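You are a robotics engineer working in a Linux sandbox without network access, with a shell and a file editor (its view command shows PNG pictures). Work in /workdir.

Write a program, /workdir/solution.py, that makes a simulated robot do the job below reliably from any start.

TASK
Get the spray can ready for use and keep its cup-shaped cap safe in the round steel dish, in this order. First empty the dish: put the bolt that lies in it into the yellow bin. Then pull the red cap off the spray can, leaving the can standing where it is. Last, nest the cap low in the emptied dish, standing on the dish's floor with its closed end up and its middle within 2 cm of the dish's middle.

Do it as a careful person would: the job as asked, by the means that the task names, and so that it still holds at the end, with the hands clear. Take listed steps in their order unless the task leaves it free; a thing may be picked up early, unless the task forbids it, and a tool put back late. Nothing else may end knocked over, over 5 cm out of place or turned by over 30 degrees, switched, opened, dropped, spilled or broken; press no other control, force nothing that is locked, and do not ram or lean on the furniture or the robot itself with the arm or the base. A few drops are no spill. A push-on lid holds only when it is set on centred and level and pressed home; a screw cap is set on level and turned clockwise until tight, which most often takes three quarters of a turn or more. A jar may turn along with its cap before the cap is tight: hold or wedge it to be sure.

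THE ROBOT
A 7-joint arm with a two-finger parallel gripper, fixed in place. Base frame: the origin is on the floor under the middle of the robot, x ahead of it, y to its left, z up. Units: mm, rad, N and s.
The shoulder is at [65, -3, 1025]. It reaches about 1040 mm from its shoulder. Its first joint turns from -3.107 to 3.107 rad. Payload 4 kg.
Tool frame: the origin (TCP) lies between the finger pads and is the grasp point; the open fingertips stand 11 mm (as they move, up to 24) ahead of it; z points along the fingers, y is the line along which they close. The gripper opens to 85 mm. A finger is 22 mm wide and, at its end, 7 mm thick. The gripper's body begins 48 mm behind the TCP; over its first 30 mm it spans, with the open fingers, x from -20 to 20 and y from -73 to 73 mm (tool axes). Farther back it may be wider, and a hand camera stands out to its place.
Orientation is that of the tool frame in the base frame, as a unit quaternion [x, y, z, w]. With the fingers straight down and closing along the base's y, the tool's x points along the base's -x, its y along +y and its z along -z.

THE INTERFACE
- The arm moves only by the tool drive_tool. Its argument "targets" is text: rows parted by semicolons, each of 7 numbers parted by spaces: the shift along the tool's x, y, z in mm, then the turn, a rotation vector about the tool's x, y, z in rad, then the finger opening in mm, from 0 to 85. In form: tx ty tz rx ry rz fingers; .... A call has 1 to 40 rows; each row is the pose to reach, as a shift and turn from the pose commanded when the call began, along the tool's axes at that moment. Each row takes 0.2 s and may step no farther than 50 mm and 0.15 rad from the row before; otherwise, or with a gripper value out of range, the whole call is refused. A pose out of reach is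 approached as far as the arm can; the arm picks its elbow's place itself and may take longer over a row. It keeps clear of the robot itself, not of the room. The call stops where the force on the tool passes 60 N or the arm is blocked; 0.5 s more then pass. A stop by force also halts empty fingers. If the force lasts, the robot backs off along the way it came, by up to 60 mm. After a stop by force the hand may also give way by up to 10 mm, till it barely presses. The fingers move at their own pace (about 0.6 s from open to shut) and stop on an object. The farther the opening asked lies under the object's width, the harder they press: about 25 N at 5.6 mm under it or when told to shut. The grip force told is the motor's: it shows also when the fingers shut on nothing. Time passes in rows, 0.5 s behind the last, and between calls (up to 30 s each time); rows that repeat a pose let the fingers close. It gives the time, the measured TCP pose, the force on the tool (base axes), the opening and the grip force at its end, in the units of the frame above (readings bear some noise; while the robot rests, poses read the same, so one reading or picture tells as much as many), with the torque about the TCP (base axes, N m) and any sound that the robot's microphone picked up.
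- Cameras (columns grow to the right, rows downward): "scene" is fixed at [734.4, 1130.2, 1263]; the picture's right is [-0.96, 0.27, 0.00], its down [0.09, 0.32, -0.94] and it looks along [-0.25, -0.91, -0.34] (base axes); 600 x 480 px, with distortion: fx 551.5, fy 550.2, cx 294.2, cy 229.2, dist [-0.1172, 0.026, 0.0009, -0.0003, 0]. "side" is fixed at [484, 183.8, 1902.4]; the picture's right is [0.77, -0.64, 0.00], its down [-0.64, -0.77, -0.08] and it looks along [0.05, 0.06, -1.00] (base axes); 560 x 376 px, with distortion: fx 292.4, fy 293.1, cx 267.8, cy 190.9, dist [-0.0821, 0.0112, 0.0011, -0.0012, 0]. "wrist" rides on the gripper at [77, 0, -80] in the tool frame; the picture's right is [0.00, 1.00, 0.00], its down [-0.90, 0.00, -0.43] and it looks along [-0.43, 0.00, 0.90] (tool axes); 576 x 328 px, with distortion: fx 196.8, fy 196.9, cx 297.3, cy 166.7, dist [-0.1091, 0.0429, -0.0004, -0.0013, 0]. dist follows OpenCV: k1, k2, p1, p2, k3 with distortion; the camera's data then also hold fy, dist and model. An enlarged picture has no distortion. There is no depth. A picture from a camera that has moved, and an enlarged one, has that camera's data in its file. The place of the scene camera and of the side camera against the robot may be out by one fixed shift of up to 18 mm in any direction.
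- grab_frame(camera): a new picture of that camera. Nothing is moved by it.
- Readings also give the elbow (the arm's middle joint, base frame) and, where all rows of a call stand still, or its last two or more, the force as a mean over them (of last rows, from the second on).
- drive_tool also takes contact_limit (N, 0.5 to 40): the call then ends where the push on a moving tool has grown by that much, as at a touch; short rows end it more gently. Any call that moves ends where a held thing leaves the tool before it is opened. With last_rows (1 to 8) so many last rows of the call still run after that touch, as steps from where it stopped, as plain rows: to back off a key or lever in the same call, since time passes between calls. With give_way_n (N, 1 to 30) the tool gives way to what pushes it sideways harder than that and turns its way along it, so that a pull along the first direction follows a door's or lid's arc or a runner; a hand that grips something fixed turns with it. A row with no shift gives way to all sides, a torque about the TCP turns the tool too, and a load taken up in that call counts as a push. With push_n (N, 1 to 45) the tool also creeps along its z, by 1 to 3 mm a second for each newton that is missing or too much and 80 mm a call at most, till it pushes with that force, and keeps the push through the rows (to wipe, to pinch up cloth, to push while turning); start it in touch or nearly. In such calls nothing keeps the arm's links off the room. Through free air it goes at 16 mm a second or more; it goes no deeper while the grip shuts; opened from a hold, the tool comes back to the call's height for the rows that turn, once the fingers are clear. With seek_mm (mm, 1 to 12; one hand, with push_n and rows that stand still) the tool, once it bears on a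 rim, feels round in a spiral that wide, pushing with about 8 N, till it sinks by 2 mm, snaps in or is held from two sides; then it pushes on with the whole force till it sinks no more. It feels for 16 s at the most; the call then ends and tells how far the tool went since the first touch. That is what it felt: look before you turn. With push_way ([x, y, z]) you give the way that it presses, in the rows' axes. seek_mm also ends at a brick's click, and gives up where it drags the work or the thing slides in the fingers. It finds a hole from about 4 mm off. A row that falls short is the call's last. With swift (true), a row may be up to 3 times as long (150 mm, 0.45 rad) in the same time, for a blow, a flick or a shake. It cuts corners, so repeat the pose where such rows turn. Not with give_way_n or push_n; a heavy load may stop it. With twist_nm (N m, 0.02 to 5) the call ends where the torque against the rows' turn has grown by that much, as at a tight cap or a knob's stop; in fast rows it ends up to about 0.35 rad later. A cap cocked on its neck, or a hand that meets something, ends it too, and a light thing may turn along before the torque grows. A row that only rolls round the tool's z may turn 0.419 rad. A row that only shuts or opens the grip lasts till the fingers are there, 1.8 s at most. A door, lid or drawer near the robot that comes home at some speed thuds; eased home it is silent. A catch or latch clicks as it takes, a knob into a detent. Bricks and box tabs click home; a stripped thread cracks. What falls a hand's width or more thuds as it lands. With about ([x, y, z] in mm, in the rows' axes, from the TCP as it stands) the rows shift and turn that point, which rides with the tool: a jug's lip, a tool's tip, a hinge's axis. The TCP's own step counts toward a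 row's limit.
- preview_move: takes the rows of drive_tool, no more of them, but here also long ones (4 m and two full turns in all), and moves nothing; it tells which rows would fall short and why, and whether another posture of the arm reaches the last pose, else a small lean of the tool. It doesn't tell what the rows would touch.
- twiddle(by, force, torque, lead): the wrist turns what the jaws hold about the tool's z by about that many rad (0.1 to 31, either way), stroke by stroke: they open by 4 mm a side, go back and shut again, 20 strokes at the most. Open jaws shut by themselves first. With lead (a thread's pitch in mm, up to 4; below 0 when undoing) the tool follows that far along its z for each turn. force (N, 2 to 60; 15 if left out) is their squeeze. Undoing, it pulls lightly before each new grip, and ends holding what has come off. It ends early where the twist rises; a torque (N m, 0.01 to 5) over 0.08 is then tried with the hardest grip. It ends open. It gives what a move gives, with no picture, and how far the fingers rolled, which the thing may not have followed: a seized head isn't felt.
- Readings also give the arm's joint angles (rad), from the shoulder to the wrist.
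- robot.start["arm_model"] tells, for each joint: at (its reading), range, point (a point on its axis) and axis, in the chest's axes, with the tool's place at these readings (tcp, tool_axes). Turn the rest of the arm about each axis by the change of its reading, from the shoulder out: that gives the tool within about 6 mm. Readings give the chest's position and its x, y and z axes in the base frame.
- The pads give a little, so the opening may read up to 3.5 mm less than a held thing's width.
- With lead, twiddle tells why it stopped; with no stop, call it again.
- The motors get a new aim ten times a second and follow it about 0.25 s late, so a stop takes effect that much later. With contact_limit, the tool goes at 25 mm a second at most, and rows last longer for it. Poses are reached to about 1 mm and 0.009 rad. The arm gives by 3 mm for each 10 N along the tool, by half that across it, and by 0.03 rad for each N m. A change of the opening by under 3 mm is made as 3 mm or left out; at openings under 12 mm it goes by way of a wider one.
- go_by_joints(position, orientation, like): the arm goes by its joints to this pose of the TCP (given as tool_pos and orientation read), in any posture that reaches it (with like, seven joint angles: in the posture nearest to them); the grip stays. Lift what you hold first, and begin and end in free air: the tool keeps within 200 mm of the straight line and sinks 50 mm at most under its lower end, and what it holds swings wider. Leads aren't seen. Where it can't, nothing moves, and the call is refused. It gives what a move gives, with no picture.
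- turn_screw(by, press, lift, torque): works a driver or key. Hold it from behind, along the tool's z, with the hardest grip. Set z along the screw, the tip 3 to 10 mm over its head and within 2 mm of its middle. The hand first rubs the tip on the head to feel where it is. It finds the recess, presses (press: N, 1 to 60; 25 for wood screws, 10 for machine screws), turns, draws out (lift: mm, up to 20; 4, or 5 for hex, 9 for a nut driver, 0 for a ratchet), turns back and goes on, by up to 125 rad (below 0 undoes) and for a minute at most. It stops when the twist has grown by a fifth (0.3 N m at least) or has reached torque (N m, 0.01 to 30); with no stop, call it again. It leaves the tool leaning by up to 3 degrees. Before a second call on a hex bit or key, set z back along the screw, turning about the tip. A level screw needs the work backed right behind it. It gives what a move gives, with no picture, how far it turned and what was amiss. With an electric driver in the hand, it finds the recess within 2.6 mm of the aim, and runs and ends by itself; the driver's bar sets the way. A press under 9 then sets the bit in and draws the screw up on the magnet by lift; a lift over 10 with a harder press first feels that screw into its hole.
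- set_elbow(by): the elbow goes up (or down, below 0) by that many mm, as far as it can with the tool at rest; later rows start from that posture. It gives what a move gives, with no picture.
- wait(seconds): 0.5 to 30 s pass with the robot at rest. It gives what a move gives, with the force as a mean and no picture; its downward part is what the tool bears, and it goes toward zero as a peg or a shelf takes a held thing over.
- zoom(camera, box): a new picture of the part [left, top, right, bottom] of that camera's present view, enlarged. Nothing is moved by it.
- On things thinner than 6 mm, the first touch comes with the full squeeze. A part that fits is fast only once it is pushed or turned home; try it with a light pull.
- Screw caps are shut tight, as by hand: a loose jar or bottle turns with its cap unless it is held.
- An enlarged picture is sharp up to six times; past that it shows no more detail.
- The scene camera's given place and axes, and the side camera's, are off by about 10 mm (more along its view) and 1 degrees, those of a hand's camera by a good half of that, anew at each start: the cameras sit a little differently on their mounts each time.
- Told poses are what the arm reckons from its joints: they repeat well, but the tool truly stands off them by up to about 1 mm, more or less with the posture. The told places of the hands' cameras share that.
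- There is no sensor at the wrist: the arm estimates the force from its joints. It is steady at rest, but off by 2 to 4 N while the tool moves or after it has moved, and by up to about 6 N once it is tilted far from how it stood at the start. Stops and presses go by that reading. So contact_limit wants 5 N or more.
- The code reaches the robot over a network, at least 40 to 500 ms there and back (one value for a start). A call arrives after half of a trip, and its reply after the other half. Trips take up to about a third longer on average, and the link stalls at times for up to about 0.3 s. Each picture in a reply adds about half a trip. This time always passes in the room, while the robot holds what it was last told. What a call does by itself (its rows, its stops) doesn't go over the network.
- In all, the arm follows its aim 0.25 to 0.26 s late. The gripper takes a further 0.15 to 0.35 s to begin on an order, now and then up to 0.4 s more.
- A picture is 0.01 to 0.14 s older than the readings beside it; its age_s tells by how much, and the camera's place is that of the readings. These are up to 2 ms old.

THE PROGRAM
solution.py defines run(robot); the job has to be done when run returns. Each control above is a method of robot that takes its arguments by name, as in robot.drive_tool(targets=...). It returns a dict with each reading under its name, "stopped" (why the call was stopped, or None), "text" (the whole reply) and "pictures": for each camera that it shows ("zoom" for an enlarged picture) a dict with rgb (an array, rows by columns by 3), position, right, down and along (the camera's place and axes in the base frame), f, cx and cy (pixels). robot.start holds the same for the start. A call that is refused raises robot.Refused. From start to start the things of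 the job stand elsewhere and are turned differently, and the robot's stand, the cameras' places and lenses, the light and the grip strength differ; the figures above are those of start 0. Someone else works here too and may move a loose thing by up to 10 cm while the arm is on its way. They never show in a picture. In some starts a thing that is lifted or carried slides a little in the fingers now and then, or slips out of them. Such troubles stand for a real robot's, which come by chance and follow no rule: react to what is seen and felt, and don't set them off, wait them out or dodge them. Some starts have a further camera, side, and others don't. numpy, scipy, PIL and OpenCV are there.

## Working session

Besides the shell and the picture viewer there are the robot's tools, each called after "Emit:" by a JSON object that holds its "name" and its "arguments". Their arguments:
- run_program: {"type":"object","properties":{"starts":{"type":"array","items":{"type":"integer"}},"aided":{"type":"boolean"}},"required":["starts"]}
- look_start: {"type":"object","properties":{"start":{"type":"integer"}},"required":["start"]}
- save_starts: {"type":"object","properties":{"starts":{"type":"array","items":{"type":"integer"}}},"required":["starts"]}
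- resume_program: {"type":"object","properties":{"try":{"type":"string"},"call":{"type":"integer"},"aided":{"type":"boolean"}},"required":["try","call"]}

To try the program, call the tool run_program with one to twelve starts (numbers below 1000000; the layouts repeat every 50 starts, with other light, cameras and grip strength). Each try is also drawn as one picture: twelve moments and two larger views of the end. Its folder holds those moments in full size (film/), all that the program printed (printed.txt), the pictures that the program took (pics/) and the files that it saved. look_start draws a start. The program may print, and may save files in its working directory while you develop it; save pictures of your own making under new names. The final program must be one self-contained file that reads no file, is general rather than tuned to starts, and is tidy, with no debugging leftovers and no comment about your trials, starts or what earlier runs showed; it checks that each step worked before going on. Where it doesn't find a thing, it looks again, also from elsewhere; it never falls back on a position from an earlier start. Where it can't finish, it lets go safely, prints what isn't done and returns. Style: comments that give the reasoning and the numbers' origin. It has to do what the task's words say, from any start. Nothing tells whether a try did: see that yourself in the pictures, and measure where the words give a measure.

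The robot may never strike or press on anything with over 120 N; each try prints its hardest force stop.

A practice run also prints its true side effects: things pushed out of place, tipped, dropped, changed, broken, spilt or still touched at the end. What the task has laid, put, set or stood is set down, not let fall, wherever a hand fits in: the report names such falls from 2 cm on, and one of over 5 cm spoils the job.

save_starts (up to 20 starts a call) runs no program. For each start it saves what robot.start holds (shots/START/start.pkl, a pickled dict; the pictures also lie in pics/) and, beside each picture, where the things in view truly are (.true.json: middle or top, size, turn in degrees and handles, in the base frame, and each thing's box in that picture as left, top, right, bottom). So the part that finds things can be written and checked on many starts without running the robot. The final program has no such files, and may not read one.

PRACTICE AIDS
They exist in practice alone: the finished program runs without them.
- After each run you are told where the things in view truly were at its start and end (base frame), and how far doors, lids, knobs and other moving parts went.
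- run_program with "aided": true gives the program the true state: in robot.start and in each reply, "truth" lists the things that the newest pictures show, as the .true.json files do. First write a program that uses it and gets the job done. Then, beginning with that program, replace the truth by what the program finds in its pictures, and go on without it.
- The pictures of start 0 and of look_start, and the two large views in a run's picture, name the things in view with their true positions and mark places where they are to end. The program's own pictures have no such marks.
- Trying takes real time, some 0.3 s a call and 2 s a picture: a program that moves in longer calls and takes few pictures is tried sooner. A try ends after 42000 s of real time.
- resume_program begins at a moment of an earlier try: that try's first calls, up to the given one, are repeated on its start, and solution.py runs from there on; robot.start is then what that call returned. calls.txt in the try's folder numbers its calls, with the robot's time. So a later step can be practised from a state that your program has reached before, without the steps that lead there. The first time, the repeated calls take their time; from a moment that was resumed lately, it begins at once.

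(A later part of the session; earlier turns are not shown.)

```bash
cd /workdir && for k in 1 2 3 4 5; do echo == $k; cut -c1-150 runs/025_start$k/out.txt | head -$([ $k = 1 -o $k = 4 ] && echo 20 || echo 11); done
```

```text
== 1
swing 20.0 [-0.515, 0.433, -1.122, 2.218, -0.55, 0.042, 1.134]
start o13 r0.06 dz-8 dp [-0.52 -0.63 -0.04] rv [-61.  -0.   4.] F [ 2.89  0.53 -0.23] T [-0.17 -0.18  0.02] 0 0 933.0 861.0 66.5 26.4  
  k 0 dp [-0.16 -0.62 -0.14] rv [-62.  11.   4.] F [-1.94 -2.21 17.7 ] T [ 0.06 -0.17  0.08] 0 0 933.0 861.0 66.5 26.5  
  k 1 dp [ 0.08 -0.99 -1.34] rv [-90.  13.   3.] F [-1.13 -1.65 16.2 ] T [ 0.4  -0.19  0.13] 0 0 933.0 861.0 66.5 26.9  
  k 2 dp [ 0.53 -1.98 -1.84] rv [-118.   11.    4.] F [ 0.21 -1.77 13.9 ] T [ 0.74 -0.17  0.32] 1 1 933.0 861.0 66.8 27.3  
stopped in row 4: the held thing left the tool; the commanded pose is now the measured one
  k 3 dp [ 0.9  -2.91 -2.74] rv [-157.    5.    3.] F [1.33 2.35 0.8 ] T [-0.03 -0.22  0.28] 2 1 935.0 861.0 66.8 26.7 ['heard: pop'] stopped in row 4
  relax dp [-0.12 -0.17 -0.54] rv [-60.   0.   2.] F [ 3.24 -0.46 -2.8 ] T [-0.33 -0.34 -0.1 ] 3 5 937.0 863.0 66.8 26.4  
  ease dp [ 0.36 -0.35 -0.24] rv [-59.   1.   5.] F [ 3.52 -0.7   0.95] T [-0.14 -0.52 -0.06] 3 3 936.0 862.0 71.5 0.6  
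  open dp [ 0.34  0.01 -0.24] rv [-59.   1.   5.] F [3.71 0.04 1.35] T [-0.17 -0.48 -0.08] 0 0 934.0 861.0 85.2 0.1  
   reseat -8 ['heard: snap'] [-1.0, -0.9, 13.7] [457.0, 327.0, 933.0] [457.0, 327.0, 861.0]
RESULT o13 r0.06 dz-8 G 26 P 18 POP 3 tilt 1 5 ['pop'] 934.0 0 [0.0, 0.0] lifted 944.0 861.0
start o13 r0.06 dz-16 dp [ 0.29 -0.07  0.26] rv [-52.   6.  -1.] F [ 1.95  0.7  -0.07] T [-0.15 -0.18  0.13] 0 0 933.0 861.0 66.0 27.0  
  k 0 dp [ 0.72 -0.33 -5.74] rv [-62.  24.   4.] F [-3.46 -1.05 21.2 ] T [0.06 0.08 0.16] 0 0 933.0 861.0 66.5 26.9  
  k 1 dp [ 0.75 -0.47 -7.24] rv [-89.  15.   4.] F [-0.73 -0.61 18.1 ] T [ 0.28 -0.1   0.21] 0 0 933.0 861.0 66.8 27.2  
  k 2 dp [ 0.78 -0.61 -8.64] rv [-126.   15.    5.] F [-0.48 -1.35 17.4 ] T [ 0.52 -0.22  0.27] 0 0 933.0 861.0 67.2 26.8  
  k 3 dp [ 1.26 -2.31 -8.54] rv [-153.   10.    6.] F [-0.14 -2.14 16.9 ] T [ 0.72 -0.23  0.2 ] 1 1 933.0 861.0 68.0 26.7  
  k 4 dp [ 1.25 -3.48 -9.14] rv [-184.   10.    9.] F [ 0.72 -4.19 16.1 ] T [ 0.98 -0.32  0.15] 1 1 934.0 862.0 68.4 26.9  
  relax dp [ 0.79  0.56 -0.14] rv [-58.   2.   0.] F [ 3.96 -0.43 -0.7 ] T [-0.46 -0.5  -0.23] 4 4 941.0 869.0 67.6 27.2  
  ease dp [-0.12  0.41  0.26] rv [-58.   2.   0.] F [ 3.31 -1.04 -0.54] T [-0.3  -0.41 -0.11] 2 2 934.0 862.0 72.0 0.4  
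== 2
swing 0.0 [0.918, 0.756, 0.117, 1.265, -0.225, 0.346, 0.178]
start o13 r0.06 dz-8 dp [-0.47  0.92  0.36] rv [66.  2. -3.] F [-1.84  2.72  1.57] T [0.26 0.08 0.04] 0 0 933.0 861.0 65.9 38.5  
  k 0 dp [-0.19  0.94  0.26] rv [65.  9. -1.] F [-4.98  3.11  9.2 ] T [ 0.25  0.09 -0.03] 0 0 933.0 861.0 65.9 38.5  
  k 1 dp [0.4  2.54 0.66] rv [78.  5. -1.] F [-3.83  3.83  9.3 ] T [-0.37  0.   -0.16] 1 1 933.0 861.0 65.9 38.1  
  k 2 dp [0.59 5.82 1.26] rv [105.  13.  -5.] F [-3.52  5.41  9.  ] T [-0.7   0.01 -0.22] 2 2 934.0 862.0 65.9 38.3  
  k 3 dp [1.33 7.29 2.36] rv [147.  16.  -9.] F [-1.41  6.63  8.8 ] T [-0.86  0.13 -0.13] 4 4 935.0 863.0 65.9 38.8  
  k 4 dp [2.21 5.87 3.36] rv [194.  17.  -7.] F [-1.46  6.27 11.4 ] T [-0.48  0.13  0.08] 7 7 936.0 864.0 65.9 38.9  
  relax dp [-0.15 -1.47  0.66] rv [71. -1.  6.] F [0.14 0.01 2.2 ] T [ 0.53 -0.13  0.19] 1 0 933.0 861.0 65.6 37.6  
  ease dp [ 0.18 -0.17  0.26] rv [59. -3. -3.] F [0.04 1.82 0.32] T [0.26 0.01 0.13] 0 0 932.0 861.0 70.1 0.0 ['heard: snap'] 
  open dp [ 0.18 -0.17  0.36] rv [59. -3. -3.] F [ 0.4   2.35 -0.32] T [0.27 0.02 0.13] 0 0 932.0 861.0 85.1 0.0  
RESULT o13 r0.06 dz-8 G 38 P 7 --- 4 tilt 7 0 ['pop', 'snap'] 932.0 0 [1.0, 0.0]
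== 3
swing 0.0 [0.813, 0.457, -0.047, 1.838, 0.36, 0.066, -0.351]
start o13 r0.06 dz-8 dp [-0.32  0.02  0.56] rv [-60.   3.   2.] F [ 0.58 -0.83  0.08] T [-0.13 -0.06  0.05] 0 0 933.0 861.0 66.1 42.8  
  k 0 dp [-0.11  0.1   0.46] rv [-58.   9.   2.] F [-3.96 -1.31  9.3 ] T [-0.08 -0.03  0.02] 0 0 933.0 861.0 66.1 42.9  
  k 1 dp [ 1.49 -2.91  1.26] rv [-83.  10.   4.] F [-1.26 -2.49 10.1 ] T [ 0.43 -0.04  0.16] 2 2 934.0 862.0 66.1 42.7  
  k 2 dp [ 1.4  -6.04  1.56] rv [-106.   12.    6.] F [-1.47 -7.11  9.9 ] T [ 0.68 -0.12  0.02] 3 3 934.0 862.0 66.1 42.3  
  k 3 dp [ 1.97 -7.21  2.56] rv [-146.   17.    7.] F [-0.02 -7.58  9.9 ] T [ 0.8  -0.07 -0.1 ] 5 5 935.0 863.0 65.5 42.5 ['heard: pop'] 
  relax dp [-0.53 -0.06  0.76] rv [-65.   5.   0.] F [ 1.05 -0.93  0.5 ] T [-0.08 -0.06  0.  ] 1 0 933.0 861.0 65.5 42.3  
  ease dp [-0.17 -0.11  0.66] rv [-62.   2.   2.] F [ 0.65 -2.18 -0.06] T [-0.2  -0.12 -0.07] 0 0 932.0 861.0 70.0 0.0 ['heard: snap'] 
  open dp [-0.17 -0.11  0.66] rv [-62.   2.   2.] F [ 0.5  -2.64 -0.05] T [-0.2  -0.12 -0.08] 0 0 932.0 861.0 84.8 0.0  
RESULT o13 r0.06 dz-8 G 43 P 9 POP 3 tilt 5 0 ['pop', 'snap'] 932.0 0 [0.0, 0.0]
start o13 r0.06 dz-16 dp [0.1  0.05 0.16] rv [58. -2. -2.] F [ 0.43 -1.79  0.57] T [-0.22 -0.21 -0.04] 0 0 932.0 861.0 66.1 42.7  
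== 4
swing 0.0 [0.515, 0.393, -0.035, 1.946, 0.494, 0.023, -0.487]
start o13 r0.06 dz-8 dp [0.12 0.01 0.56] rv [-60.   1.   2.] F [2.6  1.25 2.93] T [ 0.21 -0.32  0.41] 0 0 933.0 861.0 66.3 20.0  
  k 0 dp [ 0.67 -0.7   0.26] rv [-53.  14.   5.] F [-0.25  1.95 11.5 ] T [ 0.45 -0.26  0.53] 0 0 933.0 861.0 66.3 19.7  
  k 1 dp [ 1.22 -2.95  0.06] rv [-81.  20.   3.] F [ 0.46  0.4  10.3 ] T [0.8  0.1  0.66] 1 1 933.0 861.0 66.3 19.6  
  k 2 dp [ 1.39 -2.84 -0.64] rv [-114.   13.   -0.] F [ 1.72 -0.71  9.7 ] T [ 0.61 -0.24  0.15] 2 1 933.0 861.0 66.3 19.7 ['heard: pop'] 
  relax dp [ 0.14 -0.21 -0.14] rv [-65.  -3.   0.] F [-0.09  3.22 -1.2 ] T [0.1  0.16 0.45] 1 2 934.0 862.0 65.9 20.2  
  ease dp [ 0.07 -0.48  0.26] rv [-63.  -2.   1.] F [ 0.25  2.53 -0.9 ] T [0.3  0.31 0.54] 1 1 933.0 861.0 69.9 0.8 ['heard: snap'] 
  open dp [0.05 0.32 0.26] rv [-63.  -2.   1.] F [0.6  3.44 0.21] T [0.41 0.04 0.55] 0 0 932.0 861.0 84.7 0.0  
RESULT o13 r0.06 dz-8 G 20 P 9 POP 2 tilt 1 2 ['pop', 'snap'] 932.0 0 [-1.0, 0.0]
start o13 r0.06 dz-16 dp [-0.22 -0.19  0.16] rv [-63.  -0.   1.] F [1.11 2.79 0.73] T [ 0.3  -0.03  0.37] 0 0 932.0 861.0 65.9 19.6  
  k 0 dp [ 1.41  0.21 -4.44] rv [-51.  21.  -1.] F [-0.27  1.59 16.  ] T [ 0.3  -0.3   0.51] 0 0 932.0 861.0 65.9 19.3  
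  k 1 dp [ 2.42 -0.69 -5.14] rv [-79.  20.  -3.] F [-1.77  1.38 13.7 ] T [0.74 0.09 0.38] 0 0 932.0 861.0 66.3 20.5  
  k 2 dp [ 2.73 -2.73 -5.64] rv [-119.   24.    4.] F [ 0.34  0.79 14.5 ] T [ 0.94 -0.13  0.49] 1 1 933.0 861.0 66.9 20.4  
stopped in row 1: the held thing left the tool; the commanded pose is now the measured one
  k 3 dp [ 2.51 -3.33 -5.44] rv [-120.   19.    1.] F [2.34 2.12 3.  ] T [ 0.21 -0.21  0.31] 2 2 933.0 862.0 66.9 19.6  stopped in row 1: the held thi
stopped in row 3: the held thing left the tool; the commanded pose is now the measured one
  k 4 dp [ 3.14 -6.11 -7.24] rv [-173.   16.   11.] F [0.91 0.43 2.4 ] T [ 0.37 -0.2   0.25] 3 3 934.0 862.0 67.6 19.1  stopped in row 3: the held thi
  relax dp [ 0.21  1.59 -0.44] rv [-63.  -0.   1.] F [ 1.82  2.39 -3.3 ] T [0.27 0.05 0.43] 1 1 939.0 868.0 66.9 19.9  
  ease dp [ 0.37  1.34 -0.44] rv [-63.  -0.   1.] F [1.98 1.52 0.13] T [ 0.15 -0.23  0.17] 0 0 932.0 861.0 71.2 0.0  
  open dp [ 0.28  1.28 -0.44] rv [-63.  -0.   1.] F [2.36 0.93 1.23] T [ 0.15 -0.23  0.18] 0 0 932.0 861.0 85.1 0.1  
== 5
swing 0.0 [0.948, 0.443, -0.061, 1.864, 0.414, 0.052, -0.4]
start o13 r0.06 dz-8 dp [-0.36 -0.41  0.26] rv [-59.   1.   4.] F [-2.57 -1.82 -1.75] T [-0.12  0.58  0.11] 1 1 933.0 861.0 66.5 31.7  
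  k 0 dp [ 1.11 -0.53  0.36] rv [-59.  16.   3.] F [-5.18 -2.13  6.9 ] T [-0.16  0.69  0.11] 1 1 933.0 861.0 66.5 31.7  
  k 1 dp [ 1.4  -3.21  0.46] rv [-81.  14.   6.] F [-5.4  -2.82  7.4 ] T [0.51 0.59 0.36] 1 1 933.0 861.0 66.5 31.8  
  k 2 dp [ 1.38 -5.82  0.66] rv [-107.   16.    7.] F [-3.45 -5.51  6.5 ] T [0.75 0.6  0.34] 2 2 934.0 862.0 66.0 31.1 ['heard: pop'] 
  relax dp [-0.41  1.17  0.26] rv [-66.   1.  -1.] F [-1.59 -0.99 -1.  ] T [-0.57  0.56  0.01] 1 1 933.0 861.0 66.0 30.6  
  ease dp [-0.28 -0.1   0.36] rv [-65.   1.  -3.] F [-1.44 -1.83 -1.88] T [-0.21  0.5   0.05] 0 0 932.0 861.0 70.4 0.0 ['heard: snap'] 
  open dp [-0.34 -0.19  0.26] rv [-65.   1.  -3.] F [-1.26 -1.89 -1.93] T [-0.21  0.46  0.03] 0 0 932.0 861.0 85.1 0.1  
RESULT o13 r0.06 dz-8 G 32 P 8 POP 2 tilt 2 1 ['pop', 'snap'] 932.0 0 [0.0, 0.0]
start o13 r0.06 dz-16 dp [-0.36 -0.41  0.46] rv [57. -2.  3.] F [-1.27 -3.92 -2.16] T [-0.35  0.5  -0.16] 1 1 933.0 861.0 66.5 32.0  
  k 0 dp [1.93 0.01 0.16] rv [53. 24.  1.] F [-5.87 -2.99 15.5 ] T [-0.47  0.58 -0.08] 1 2 933.0 862.0 66.5 31.6  
```

```bash
cd /workdir; ls; cat lib0.py; echo ------; cat e6h.py; echo ------; cat e7h.py; echo ------; cat e7.py
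```

```text
e1.py
e2.py
e3.py
e4.py
e5.py
e6.py
e6h.py
e7.py
e7h.py
lib0.py
mont.py
pics
runs
shots
solution.py
start0
summ.py
v
import numpy as np, cv2, pickle, time
from scipy.spatial.transform import Rotation as Rot
np.set_printoptions(precision=2,suppress=True,linewidth=200)
def down(yaw=0.0,tilt=0.0):
    return Rot.from_euler('z',yaw).as_matrix()@np.diag([-1.,1,-1])@Rot.from_euler('y',tilt).as_matrix()
class Arm:
    def __init__(s,robot):
        s.r=robot; s.take(robot.start); s.grip=85.0; s.cp,s.cR=s.p.copy(),s.R.copy(); s.log=[]; s.truth={}
        s.tr(robot.start)
    def tr(s,rep):
        for t in rep.get('truth',[]) or []: s.truth[t['name']]=t
    def take(s,rep):
        s.rep=rep; s.p=np.array(rep['tool_pos'],float); s.R=Rot.from_quat(rep['orientation']).as_matrix()
    def show(s,tag):
        r=s.rep
        print(tag,'t',r['time_s'],'p',s.p,'cmd',s.cp,'rerr',Rot.from_matrix(s.cR.T@s.R).as_rotvec()*1000,'F',r['contact_force'],'T',r['wrist_torque'],'o',r['opening'],r['grasp_force'],'j',r['joint angles'],r['stopped'],list(r.get('pictures',{})),r.get('sound'))
    def move(s,p=None,R=None,grip=None,step=40,hold=0,tag='mv',**kw):
        p=s.cp if p is None else np.array(p,float); R=s.cR if R is None else R
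        if grip is not None: s.grip=grip
        d=s.cR.T@(p-s.cp); w=Rot.from_matrix(s.cR.T@R).as_rotvec()
        n=max(1,int(np.ceil(max(np.linalg.norm(d)/step,np.linalg.norm(w)/0.14))))
        fr=[(i+1)/n for i in range(n)]+[1]*hold
        rows=';'.join(' '.join('%.4f'%v for v in [*(d*f),*(w*f),s.grip]) for f in fr)
        rep=s.r.drive_tool(targets=rows,**kw); s.take(rep); s.tr(rep)
        if rep['stopped']: s.cp,s.cR=s.p.copy(),s.R.copy()
        else: s.cp,s.cR=p,R
        s.show(tag); return rep
    def pic(s,cam='wrist',box=None,tag=''):
        rep=s.r.grab_frame(camera=cam) if box is None else s.r.zoom(camera=cam,box=[int(b) for b in box])
        s.tr(rep)
        pic=rep['pictures'][cam if box is None else 'zoom']
        s.log.append(dict(tag=tag,pic=pic,p=s.p.copy(),R=s.R.copy(),box=box,cam=cam,truth=dict(s.truth),opening=s.rep['opening']))
        return pic
    def save(s): pickle.dump(s.log,open('log.pkl','wb'))
def proj(c,P):
    d=np.array(P,float)-c['position']; x,y=d@c['right']/(d@c['along']),d@c['down']/(d@c['along'])
    k=c.get('dist',[0]*5); r2=x*x+y*y; g=1+k[0]*r2+k[1]*r2*r2
    return np.array([c['f']*x*g+c['cx'],c.get('fy',c['f'])*y*g+c['cy']])
def hand(az,tilt=0.0):
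    z=np.array([np.sin(tilt)*np.cos(az),np.sin(tilt)*np.sin(az),-np.cos(tilt)]); x=np.array([np.cos(tilt)*np.cos(az),np.cos(tilt)*np.sin(az),np.sin(tilt)])
    return np.c_[x,np.cross(z,x),z]
def gbj(a,p,R,like):
    rep=a.r.go_by_joints(position=[float(x) for x in p],orientation=[float(x) for x in Rot.from_matrix(R).as_quat()],like=like); a.take(rep); a.cp,a.cR=np.array(p,float),R; a.show('gbj')
------
def setup(robot):
    global a,T,P0,R0,side,fw,up,pose,st,test
    a=Arm(robot); a.grip=0; T=a.truth; a.show=lambda t:None
    a.pic('scene'); P0,R0=a.cp.copy(),a.cR.copy(); side=R0[:,1]; fw=np.cross([0,0,1],side); up=np.array([0,0,1.])
    def st(tag):
        L,K=T['lid'],T['penetrating oil can']; r=a.rep
        print(tag,'|L',L['centre'],L['yaw'],L['tilt'],'K',K['centre'],K['yaw'],K['tilt'],'F',r['contact_force'],'T',r['wrist_torque'],r['opening'],r['stopped'] or '',[l for l in r['text'].split('\n') if 'sound' in l or 'hear' in l or 'click' in l] or '')
    def pose(rv,piv,dz=0):
        Q=Rot.from_rotvec(rv).as_matrix(); c=np.array([P0[0],P0[1],piv]); return c+Q@(P0-c)+[0,0,dz],Q@R0
    def test(tag):
        a.move(P0,R0); a.move(P0+[0,0,7],hold=1); st('TEST '+tag); ok=T['penetrating oil can']['centre'][2]<864; a.move(P0)
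        return ok
def path(poses,**kw):
    rows=[]
    for p,R in poses:
        rows.append(' '.join('%.4f'%v for v in [*(a.cR.T@(p-a.cp)),*Rot.from_matrix(a.cR.T@R).as_rotvec(),a.grip]))
    rep=a.r.drive_tool(targets=';'.join(rows),**kw); a.take(rep); a.tr(rep)
    if rep['stopped']: a.cp,a.cR=a.p.copy(),a.R.copy(); print(rep['stopped'])
    else: a.cp,a.cR=poses[-1]
    return rep
def heard(): return [l for l in a.rep['text'].split('\n') if l.startswith('heard')]
def reseat():
    a.move(P0,R0)
    for dz in (-8,-16,-24,-32):
        a.move(P0+[0,0,dz],hold=1); h=heard()
        if h: break
    print('   reseat',dz,h,a.rep['contact_force'],T['lid']['centre'],T['penetrating oil can']['centre']); a.move(P0)
    return bool(h)
def s2(tag):
    r=a.rep; L,K=T['lid'],T['penetrating oil can']; B=np.c_[fw,side,up]
    print(tag,'dp',(a.p-P0)@B,'rv',np.round(1000*Rot.from_matrix(a.R@R0.T).as_rotvec()@B),'F',np.array(r.get('mean force',r['contact_force']))@B,'T',np.array(r['wrist_torque'])@B,L['tilt'],K['tilt'],L['centre'][2],K['centre'][2],r['opening'],r['grasp_force'],heard() or '',r['stopped'] or '')
    return heard()
import builtins
_out=[]
def print(*x): _out.append(' '.join(str(v) for v in x)); open('out.txt','w').write('\n'.join(_out)+'\n')
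SH=np.array([60,0,1025.])
def reach(p,R): return np.linalg.norm(np.array(p)-310*R[:,2]-SH)
def to_can(robot,tilt0=15,dz=4):
    global a,T,P0,R0,side,fw,up
    setup(robot); 
    C=np.array(T['lid']['centre']); az=np.arctan2(C[1],C[0]-60)
    for tilt in np.radians(np.arange(tilt0,65,5)):
        R=hand(az,tilt); G=C+[0,0,dz]
        if max(reach(G+[0,0,60],R),reach(G-130*R[:,2]+[0,0,15],R))<705: break
    gbj(a,G-130*R[:,2]+[0,0,30],R,[az,0.7,0,1.1,0,0.6,0])
    for d in (70,50,50,0):
        C=np.array(T['lid']['centre']); G=C+[0,0,dz]; a.move(G-R[:,2]*d,R,grip=85)
    a.move(grip=0,hold=3)
    P0,R0=a.cp.copy(),a.cR.copy(); side=R0[:,1]; fw=np.cross([0,0,1],side)
    print('tilt',np.degrees(tilt),a.rep['opening'],a.rep['grasp_force'],a.rep['joint angles']); s2('base')
------
KAN='penetrating oil can'
snd=[]
_mv=Arm.take
def take(s,rep):
    _mv(s,rep); snd.extend(l[7:] for l in rep.get('text','').split('\n') if l.startswith('heard'))
Arm.take=take
def loose(): 
    s=' '.join(snd); return s.rfind('pop')>s.rfind('snap')
def Rdir():
    o=R0[:,0]*[1,1,0]; return o/np.linalg.norm(o)
def to_can2(robot,tilt=45):
    global P0,R0,side,fw
    setup(robot); tilt=np.radians(tilt)
    C=np.array(T['lid']['centre']); az0=np.arctan2(C[1],C[0]-60)
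    for d in np.radians(np.arange(0,91,10)):
        R=hand(az0+d,tilt)
        if reach(C-70*R[:,2],R)>330: break
    W=C-310*R[:,2]
    gbj(a,C-70*R[:,2]+[0,0,30],R,[np.arctan2(W[1],W[0]-60),0.6,0,1.4,0,0.6,0])
    for dd in (60,60):
        C=np.array(T['lid']['centre']); a.move(C-R[:,2]*dd,R,grip=85)
    P0,R0=a.cp.copy(),a.cR.copy(); side=R0[:,1]; fw=np.cross([0,0,1],side)
    print('swing',np.degrees(d),a.rep['joint angles'])
def grip_at(z,out=0,g=0,roll=0):
    global P0
    if a.grip<85: a.move(grip=85,hold=2)
    C=np.array(T['lid']['centre']); C[2]=z; P0=C-Rdir()*out
    a.move(*pose(fw*roll,z),hold=1); a.move(grip=g,hold=3)
def line(out):
    t=np.arccos(-R0[2,2]); s,c=np.sin(t),np.cos(t)
    return max((out*s-17.7)/c,(-11-out*c)/s),min((11-out*c)/s,(out*s+19)/c)
def after(res):
    global P0
    res+=[str(snd),T['lid']['centre'][2],T['lid']['tilt'],np.round(np.subtract(T['lid']['centre'],T[KAN]['centre'])[:2]).tolist()]
    if T[KAN]['tilt']>20 or T['lid']['tilt']>20: print('RESULT tipped',*res); raise SystemExit
    if loose():
        a.move(P0+[0,0,15],R0); grip_at(940); a.move(P0+[0,0,10],hold=2); res+=['lifted',T['lid']['centre'][2],T[KAN]['centre'][2]]
        P0=np.r_[T[KAN]['centre'][:2],940]; a.move(P0+[0,0,10]); a.move(P0); a.move(grip=85,hold=2); a.move(grip=0,hold=3); reseat()
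        if loose(): a.move(P0+[0,0,-45],hold=2); a.move(P0)
    print('RESULT',*res)
    if loose(): print('RESULT noreseat'); raise SystemExit
------
def trial(name,C0,out,rho,dz):
    snd.clear(); sg=1 if (np.array(T[KAN]['centre'])-C0)@side>0 else -1
    z=910-np.mean(line(out)); grip_at(z,out,0,sg*rho); s2('start '+name); 
    G=a.rep['grasp_force']; f0=a.rep['contact_force'][2]; t=rho; k=-1; P=0
    q=lambda t,dz=dz: pose(fw*sg*t,z,dz)
    if not loose():
        for k in range(5):
            t=rho+.04*k
            path([q(t),q(t)] if k==0 else [q(t-.03),q(t-.02),q(t-.01),q(t)]); s2(f'  k {k}')
            if k==0: P=a.rep['contact_force'][2]-f0
            if loose(): break
    res=[name,'G %.0f P %.0f'%(G,P),'POP' if loose() else '---',k,'tilt',T[KAN]['tilt']]
    path([q(t,0),q(t,0)]); path([q((t+rho)/2,0),q(rho,0)]); s2('  relax'); res+=[T[KAN]['tilt']]
    a.move(grip=a.rep['opening']+4,hold=3); s2('  ease'); a.move(grip=85,hold=2); s2('  open')
    after(res)
def run(robot):
    to_can2(robot); C0=np.array(T['lid']['centre'])
    try:
        for out in (13,9):
            for rho in (0.06,0.12):
              for dz in (-8,-16):
                trial(f'o{out} r{rho} dz{dz}',C0,out,rho,dz)
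    except SystemExit: pass
    a.move(grip=85,hold=2)
```

```bash
cd /workdir; cat e5.py; cat mont.py; cat summ.py; ls runs | tail -30; ls shots/0 shots/0/pics; cat shots/0/pics/*wrist*.json | head -80
```

```text
def wrap(x,c=0,p=np.pi): return (x-c+p/2)%p-p/2+c
SH=np.array([60,0,1025.])
def reach(p,R): return np.linalg.norm(np.array(p)-310*R[:,2]-SH)
def radial(P): return np.arctan2(P[1],P[0]-60)
def viewpose(P,dist,az,tilt):
    R=hand(az,tilt); ray=np.array([-np.sin(.2),0,np.cos(.2)])
    return np.array(P)-R@(ray*dist+[77,0,-80]),R
FREE=[112,0,464,200]
def run(robot):
    a=Arm(robot); T=a.truth
    show=a.show; a.show=lambda t:(show(t) if (t!='mv' or a.rep['stopped'] or np.linalg.norm(a.p-a.cp)>4) else None)
    def look(P,rad,tag):
        c=dict(robot.start['pictures']['wrist']); c['position']=a.p+a.R@[77,0,-80]
        c['right']=a.R@[0,1,0]; c['down']=a.R@[-.902,0,-.432]; c['along']=a.R@[-.432,0,.902]
        u=proj(c,P); h=min(160,max(30,197*rad/((np.array(P)-c['position'])@c['along']))); w=h*1.756
        u=np.clip(u,[w,h],[576-w,328-h])
        return a.pic(box=[u[0]-w,u[1]-h,u[0]+w,u[1]+h],tag=tag)
    p,R=viewpose([540,-50,780],480,0,.25); gbj(a,p,R,[-0.1,0.4,0,1.0,0,1.5,0.1]); a.pic(box=[0,0,576,328],tag='survey')
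    a.move(*viewpose([540,380,780],480,0,.35)); a.pic(box=[0,0,576,328],tag='survey')
    D=np.array(T['parts dish']['top']); L=np.array([D[0],D[1]+40,780])
    for az,tilt,dist in ((0.3,.8,370),(1.9,0,340),(0.3,0,340),(-1.3,0,340)):
        a.move(*viewpose(L,dist,az,tilt)); a.pic(box=FREE,tag='calib')
        look(T['parts dish']['top'],95,'dish')
    for z in (930,870,850):
        B=np.array(T['bolt']['centre']); az=wrap(np.radians(T['bolt']['yaw']),radial(B))
        a.move([*B[:2],z],hand(az),grip=40); look(T['parts dish']['top'],85,'bolt')
    for k in range(3):
        B=np.array(T['bolt']['centre']); az=wrap(np.radians(T['bolt']['yaw']),radial(B))
        a.move([*B[:2],845],hand(az),grip=32)
        a.move([*B[:2],810],contact_limit=5,step=5,tag='touch'); look(T['parts dish']['top'],70,'boltlow')
        if np.linalg.norm(np.array(T['bolt']['centre'])-B)<4: break
        a.move(a.cp+[0,0,30]); look(T['parts dish']['top'],85,'bolt')
    a.move(a.cp+[0,0,2])
    a.move(grip=0,hold=3,tag='grip')
    a.move([*a.cp[:2],970],tag='lift'); look(T['parts dish']['top'],95,'emptydish')
    b=T['parts bin']; c=np.array(b['centre']); az=wrap(np.radians(b['yaw']+90),radial(c)); ax=hand(az)[:,0]
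    a.move([*(c-20*ax)[:2],990],hand(az),tag='carry'); a.pic(box=[0,0,576,328],tag='bin')
    for z in (935,935):
        b=T['parts bin']; c=np.array(b['centre']); az=wrap(np.radians(b['yaw']+90),az); ax=hand(az)[:,0]
        a.move([*(c-20*ax)[:2],z],hand(az)); a.pic(box=[0,0,576,328],tag='binlow')
    a.move([*a.cp[:2],795],contact_limit=5,step=5,tag='touchbin'); 
    a.move(grip=22,hold=2,tag='rel'); a.move([*a.cp[:2],960]); look(np.r_[c[:2],785],110,'inbin'); print(T['bolt'],T['parts bin'])
    a.move([480,100,1070],hand(.3,.2),grip=85)
    C=np.array(T['lid']['centre']); az=radial(C)
    for tilt in np.radians(np.arange(15,65,5)):
        R=hand(az,tilt); G=C+[0,0,4]
        if max(reach(G+[0,0,60],R),reach(G-130*R[:,2]+[0,0,15],R))<705: break
    print('tilt',np.degrees(tilt))
    for d in (130,80,50):
        C=np.array(T['lid']['centre']); G=C+[0,0,4]; a.move(G-R[:,2]*d+[0,0,15*(d>60)],R,grip=85); look(C,70,'cap')
    C=np.array(T['lid']['centre']); G=C+[0,0,4]
    a.move(G-R[:,2]*50)
    a.move(G,contact_limit=8,step=10,tag='down'); look(C,70,'caplow')
    a.move(grip=0,hold=3,tag='grip')
    P0,R0=a.cp.copy(),a.cR.copy(); side=R0[:,1]; fw=np.cross([0,0,1],side)
    def pose(rv,piv,dz=0):
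        Q=Rot.from_rotvec(rv).as_matrix(); c=np.array([P0[0],P0[1],piv]); return c+Q@(P0-c)+[0,0,dz],Q@R0
    def st(tag):
        a.pic('scene',tag=tag); L,K=T['lid'],T['penetrating oil can']; r=a.rep
        print(tag,'| lid',L['centre'],L['yaw'],L['tilt'],'can',K['centre'],K['yaw'],K['tilt'],'F',r['contact_force'],'T',r['wrist_torque'],r['opening'],r['stopped'],[l for l in r['text'].split('\n') if 'sound' in l or 'hear' in l])
    for amp in (0.03,0.05,0.08,0.12,0.16):
        for s in (1,-1): a.move(*pose(fw*amp*s,910),hold=1); r=a.rep; print('   rock',amp*s,r['contact_force'],r['wrist_torque'],[k for k in r if 'sound' in k])
        a.move(P0,R0); fz=[]
        for dz in (3,5,7): a.move(P0+[0,0,dz],hold=1); fz.append(a.rep['contact_force'][2])
        st(f'amp {amp} fz {fz}')
        if T['penetrating oil can']['centre'][2]<863: break
        a.move(P0)
    a.move(P0+[0,0,48],step=15,tag='off'); look(a.p,70,'held')
    D=np.array(T['parts dish']['top']); R=hand(radial(D),tilt)
    for da in (0,.3,.6,.9):
        R=hand(radial(D)+da,tilt)
        if reach(D+[0,0,27],R)>290: break
    fwd=np.r_[R[:2,0],0]/np.linalg.norm(R[:2,0])
    a.move([*(D-fwd*70)[:2],985],R,step=30,tag='carry'); a.pic(box=[0,0,576,328],tag='dishheld')
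    D=np.array(T['parts dish']['top'])
    a.move([*D[:2],865],R); a.pic(box=[0,0,576,328],tag='dishheld')
    D=np.array(T['parts dish']['top'])
    a.move([*D[:2],810],contact_limit=5,step=5,tag='touchdish')
    a.move(grip=85,hold=3); a.move(a.cp-R[:,2]*60+[0,0,60]); look(D,95,'final'); st('end')
    a.save()
import sys,cv2,numpy as np
def mont(files,out,cols,scale=1.0,labels=None):
    ims=[cv2.imread(f) if isinstance(f,str) else f for f in files]
    ims=[cv2.resize(i,None,fx=scale,fy=scale,interpolation=cv2.INTER_AREA if scale<1 else cv2.INTER_CUBIC) if scale!=1 else i.copy() for i in ims]
    h=max(i.shape[0] for i in ims);w=max(i.shape[1] for i in ims)
    rows=(len(ims)+cols-1)//cols
    M=np.zeros((rows*h,cols*w,3),np.uint8)
    for k,i in enumerate(ims):
        if labels: cv2.putText(i,str(labels[k]),(4,16),0,0.5,(0,255,0),1)
        M[k//cols*h:k//cols*h+i.shape[0],k%cols*w:k%cols*w+i.shape[1]]=i
    cv2.imwrite(out,M)
if __name__=='__main__':
    mont(sys.argv[4:],sys.argv[1],int(sys.argv[2]),float(sys.argv[3]),[f.split('/')[-1] for f in sys.argv[4:]])
import pickle,json,glob,sys,os
import numpy as np
for i in sorted(int(x) for x in os.listdir('shots')):
    s=pickle.load(open(f'shots/{i}/start.pkl','rb'))
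    th={}
    for f in glob.glob(f'shots/{i}/pics/*.true.json'):
        for t in json.load(open(f))['things']: th[t['name']]=t
    print(i,list(s['pictures']),s['tool_pos'],s['orientation'],'chest',s['chest position'],s['chest axes'][0], 'scene',s['pictures']['scene']['position'], s['pictures']['scene']['rgb'].shape,s['pictures']['wrist']['rgb'].shape,s['pictures']['wrist']['f'])
    for n,t in th.items(): print('     ',n,t.get('centre',t.get('top')),t['size'],t['yaw'],t.get('tilt'),t.get('foot_top_z'))
019_start3
019_start4
020_start1
020_start3
020_start4
021_start1
021_start3
021_start4
022_start1
022_start3
022_start4
022_start5
023_start0
023_start1
023_start2
023_start3
023_start4
023_start5
024_start0
024_start1
024_start2
024_start3
024_start4
024_start5
025_start0
025_start1
025_start2
025_start3
025_start4
025_start5
shots/0:
pics
start.pkl

shots/0/pics:
000_scene.json
000_scene.png
000_scene.true.json
000_side.json
000_side.png
000_side.true.json
000_wrist.json
000_wrist.png
000_wrist.true.json
{"position": [181.2, 273.8, 1270.3], "right": [0.0007, 1.0, 0.0021], "down": [0.9017, -0.0016, 0.4323], "along": [0.4323, 0.0016, -0.9017], "f": 196.8, "cx": 297.3, "cy": 166.7, "fy": 196.9, "dist": [-0.1091, 0.0429, -0.0004, -0.0013, 0], "model": "radial", "age_s": 0.083}{"time_s": 0.0, "things": [{"name": "bolt", "centre": [585.0, 250.0, 803.0], "size": [58.0, 20.0, 17.0], "yaw": -90.0, "tilt": 0, "foot_top_z": [794.0, 811.0]}, {"name": "parts bin", "centre": [567.0, 26.0, 842.0], "size": [150.0, 235.0, 125.0], "yaw": 123.0, "tilt": 0, "foot_top_z": [780.0, 905.0], "handles": [[662.0, 89.0, 845.0]], "box": [150, 174, 258, 276]}, {"name": "penetrating oil can", "centre": [620.0, 684.0, 861.0], "size": [66.0, 66.0, 162.0], "yaw": -120.0, "tilt": 0, "foot_top_z": [780.0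, 941.0], "box": [408, 214, 450, 251]}, {"name": "lid", "centre": [620.0, 684.0, 933.0], "size": [66.0, 66.0, 46.0], "yaw": -120.0, "tilt": 0, "foot_top_z": [910.0, 956.0], "box": [432, 244, 466, 265]}, {"name": "parts dish", "top": [585.0, 250.0, 794.0], "size": [94.0, 94.0], "yaw": -90.0}]}
```

View /workdir/start0/pics/000_scene.png

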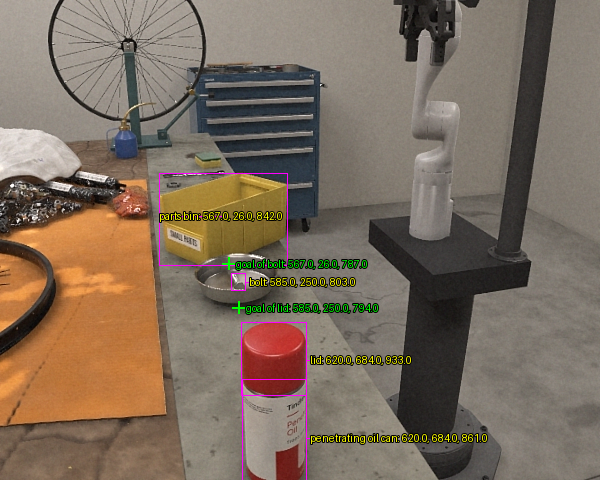

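```bash
cd /workdir; for i in 0 1 2 3 4 5; do echo == $i; grep RESULT runs/024_start$i/out.txt; head -1 runs/024_start$i/out.txt; done; cat runs/024_start1/out.txt | head -50; cat runs/024_start1/solution.py 2>/dev/null | tail -30; ls runs/024_start1
```

```text
== 0
RESULT o5 v1 G 25 P 12 POP 3 tilt 2  ['pop'] ['pop'] 935.0 1 lifted 943.0 861.0 ['pop']
RESULT o5 v2 G 25 P 13 POP 3 tilt 2  ['pop'] ['pop'] 932.0 29 lifted 943.0 861.0 ['pop']
RESULT o5 v3 G 25 P 14 POP 4 tilt 3  can z 879.0 ['pop'] ['pop'] 934.0 8 lifted 945.0 861.0 ['pop']
RESULT o12 v1 G 25 P 12 POP 4 tilt 2  ['pop'] ['pop'] 934.0 0 lifted 943.0 861.0 ['pop']
RESULT o12 v2 G 25 P 11 POP 4 tilt 2 stopped in row 3: the held thing left the tool; the commanded pose is now the measured one ['pop'] ['pop'] 933.0 35 lifted 941.0 861.0 ['pop']
RESULT noreseat
tilt 45.0 65.1 24.7 [0.897, 1.033, 0.044, 0.808, -0.07, 0.515, 0.042]
== 1
RESULT o5 v1 G 27 P 18 POP 5 tilt 3  ['pop'] ['pop'] 932.0 29 lifted 942.0 861.0 ['pop']
RESULT noreseat
tilt 35.0 66.0 26.8 [0.469, 0.332, -0.25, 2.087, 0.627, 0.147, -0.606]
== 2
RESULT o5 v1 G 39 P 14 POP 4 tilt 3  ['pop'] ['pop'] 934.0 6 lifted 944.0 861.0 ['pop']
RESULT o5 v2 G 39 P 13 POP 4 tilt 2  ['pop'] ['pop'] 932.0 30 lifted 942.0 861.0 ['pop']
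RESULT noreseat
tilt 35.0 64.6 38.6 [0.862, 0.976, 0.016, 0.82, -0.019, 0.731, 0.009]
== 3
RESULT o5 v1 G 43 P 17 POP 3 tilt 3  ['pop'] ['pop'] 935.0 2 lifted 944.0 861.0 ['pop']
RESULT o5 v2 G 43 P 18 POP 3 tilt 2  ['pop'] ['pop'] 932.0 29 lifted 944.0 861.0 ['pop']
RESULT o5 v3 G 42 P 18 POP 4 tilt 3  can z 878.0 ['pop'] ['pop'] 932.0 29 lifted 942.0 861.0 ['pop']
RESULT noreseat
tilt 35.0 65.2 42.7 [0.686, 0.637, -0.255, 1.546, 0.4, 0.38, -0.321]
== 4
RESULT o5 v1 G 20 P 14 POP 3 tilt 1  ['pop'] ['pop'] 934.0 0 lifted 945.0 861.0 ['pop']
RESULT o5 v2 G 20 P 14 POP 4 tilt 2  ['pop'] ['pop'] 932.0 29 lifted 938.0 861.0 ['pop']
RESULT noreseat
tilt 35.0 65.2 19.8 [0.414, 0.565, -0.199, 1.676, 0.36, 0.311, -0.312]
== 5
RESULT o5 v1 G 32 P 18 POP 3 tilt 2  ['pop'] ['pop'] 934.0 0 lifted 944.0 861.0 ['pop']
RESULT o5 v2 G 32 P 18 --- 5 tilt 7 stopped in row 4: the held thing left the tool; the commanded pose is now the measured one [] [] 933.0 0
RESULT o5 v3 G 31 P 18 --- 5 tilt 7  [] [] 933.0 0
RESULT o12 v1 G 32 P 17 --- 3 tilt 2 stopped in row 4: the held thing left the tool; the commanded pose is now the measured one [] [] 933.0 0
RESULT o12 v2 G 32 P 19 POP 5 tilt 3  ['pop'] ['pop'] 934.0 27 lifted 940.0 861.0 ['pop']
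RESULT noreseat
tilt 35.0 66.0 31.7 [0.852, 0.62, -0.23, 1.573, 0.38, 0.368, -0.311]
tilt 35.0 66.0 26.8 [0.469, 0.332, -0.25, 2.087, 0.627, 0.147, -0.606]
base dp [-0.39 -0.31  0.1 ] rv [ 2.  0. -1.] F [ 1.44 -0.91 -1.09] T [-0.29  0.08 -0.21] 0 0 933.0 861.0 66.0 26.8  
start o5 v1 dp [-0.94 -0.25 -0.21] rv [-1.  0.  1.] F [ 1.9  -0.04 -0.23] T [-0.09 -0.13 -0.02] 0 0 933.0 861.0 66.0 26.7  
  k 0 dp [ 1.05  0.31 -3.61] rv [ 1. 20. -5.] F [-3.36 -0.76 18.1 ] T [-0.4  -0.06 -0.19] 0 0 933.0 861.0 65.5 26.1  
  k 1 dp [ 1.95 -1.15 -3.91] rv [-22.  18.   1.] F [-0.65  0.5  18.6 ] T [ 0.24 -0.23  0.08] 1 1 933.0 861.0 65.5 26.8  
  k 2 dp [ 2.02 -4.29 -3.41] rv [-48.  22.   2.] F [ 0.35 -1.89 18.5 ] T [ 0.86 -0.29  0.13] 2 2 934.0 862.0 65.5 26.4  
  k 3 dp [ 2.36 -7.6  -2.91] rv [-74.  25.   8.] F [-0.17 -4.61 18.7 ] T [ 1.17 -0.18  0.13] 4 3 935.0 863.0 66.0 27.0  
  k 4 dp [ 2.35 -8.24 -3.91] rv [-107.   27.    5.] F [ 1.79 -8.03 17.2 ] T [ 1.1  -0.45  0.07] 4 4 935.0 863.0 67.2 26.0  
  k 5 dp [ 3.17 -6.05 -2.81] rv [-156.   24.    3.] F [ 0.76 -2.72 19.4 ] T [ 1.09 -0.22  0.06] 6 3 935.0 862.0 66.8 26.3 ['heard: pop'] 
  relax dp [ 0.52  0.01 -0.71] rv [-201.   -0.   -3.] F [ 3.14  1.35 -3.8 ] T [ 0.01 -0.19 -0.17] 10 6 937.0 864.0 66.5 26.4  
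  open dp [ 0.49 -0.27  0.09] rv [-201.   -0.   -3.] F [ 2.6   0.76 -1.64] T [-0.18 -0.06 -0.22] 29 0 932.0 861.0 85.2 0.1  
   reseat -32 [] [-2.9, -4.3, 33.0] [477.0, 307.0, 937.0] [478.0, 307.0, 863.0]
RESULT o5 v1 G 27 P 18 POP 5 tilt 3  ['pop'] ['pop'] 932.0 29 lifted 942.0 861.0 ['pop']
RESULT noreseat
    grip_at(zfor(d,out),out,g); s2('start '+name); sg=1 if (np.array(T[KAN]['centre'])-C0)@side>0 else -1
    G=a.rep['grasp_force']; f0=a.rep['contact_force'][2]
    def q(t,dz=dz):
        p,R=pose(fw*sg*t,920,dz); return p-sg*side*drag*t/amp,R
    steps=[0]+list(np.arange(0.04,amp+.01,.04)); prev=None
    for k,t in enumerate(steps):
        path([q(0),q(0)] if k==0 else [q(t-.03),q(t-.02),q(t-.01),q(t)]); h=s2(f'  k {k}')
        if k==0: P=a.rep['contact_force'][2]-f0
        if h or a.rep['stopped']: break
    res=[name,'G %.0f P %.0f'%(G,P),'POP' if h else '---',k,'tilt',T[KAN]['tilt'],a.rep['stopped'] or '']
    if h and var==2: t+=.08; path([q(t-.06),q(t-.04),q(t-.02),q(t)]); s2('  more')
    if h and var==3:
        path([q(t,0),q(t,5),q(t,10),q(t,15)]); s2('  lift'); res+=['can z',T[KAN]['centre'][2]]
    if h: path([q(t,0),q(t,0)]); s2('  relax')
    else: path([q(t,0),q(t/2,0),q(0,0)])
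    res+=[str(snd)]; a.move(grip=85,hold=4); s2('  open'); res+=[str(snd),T['lid']['centre'][2],T['lid']['tilt']]
    if T[KAN]['tilt']>20: print('RESULT tipped',*res); raise SystemExit
    if loose():
        a.move(P0+[0,0,10],R0); grip_at(940); a.move(P0+[0,0,10],hold=2); res+=['lifted',T['lid']['centre'][2],T[KAN]['centre'][2],str(snd)]
        P0=np.r_[T[KAN]['centre'][:2],940]; a.move(P0+[0,0,10]); reseat()
    print('RESULT',*res)
    if loose(): print('RESULT noreseat'); raise SystemExit
def run(robot):
    to_can(robot,35); C0=np.array(T['lid']['centre'])
    try:
        for out in (5,12):
            for var in (1,2,3):
                trial(f'o{out} v{var}',C0,7,out,-16,var)
    except SystemExit: pass
    a.move(grip=85,hold=2)
calls.txt
film
film.png
out.txt
pics
printed.txt
solution.py
```

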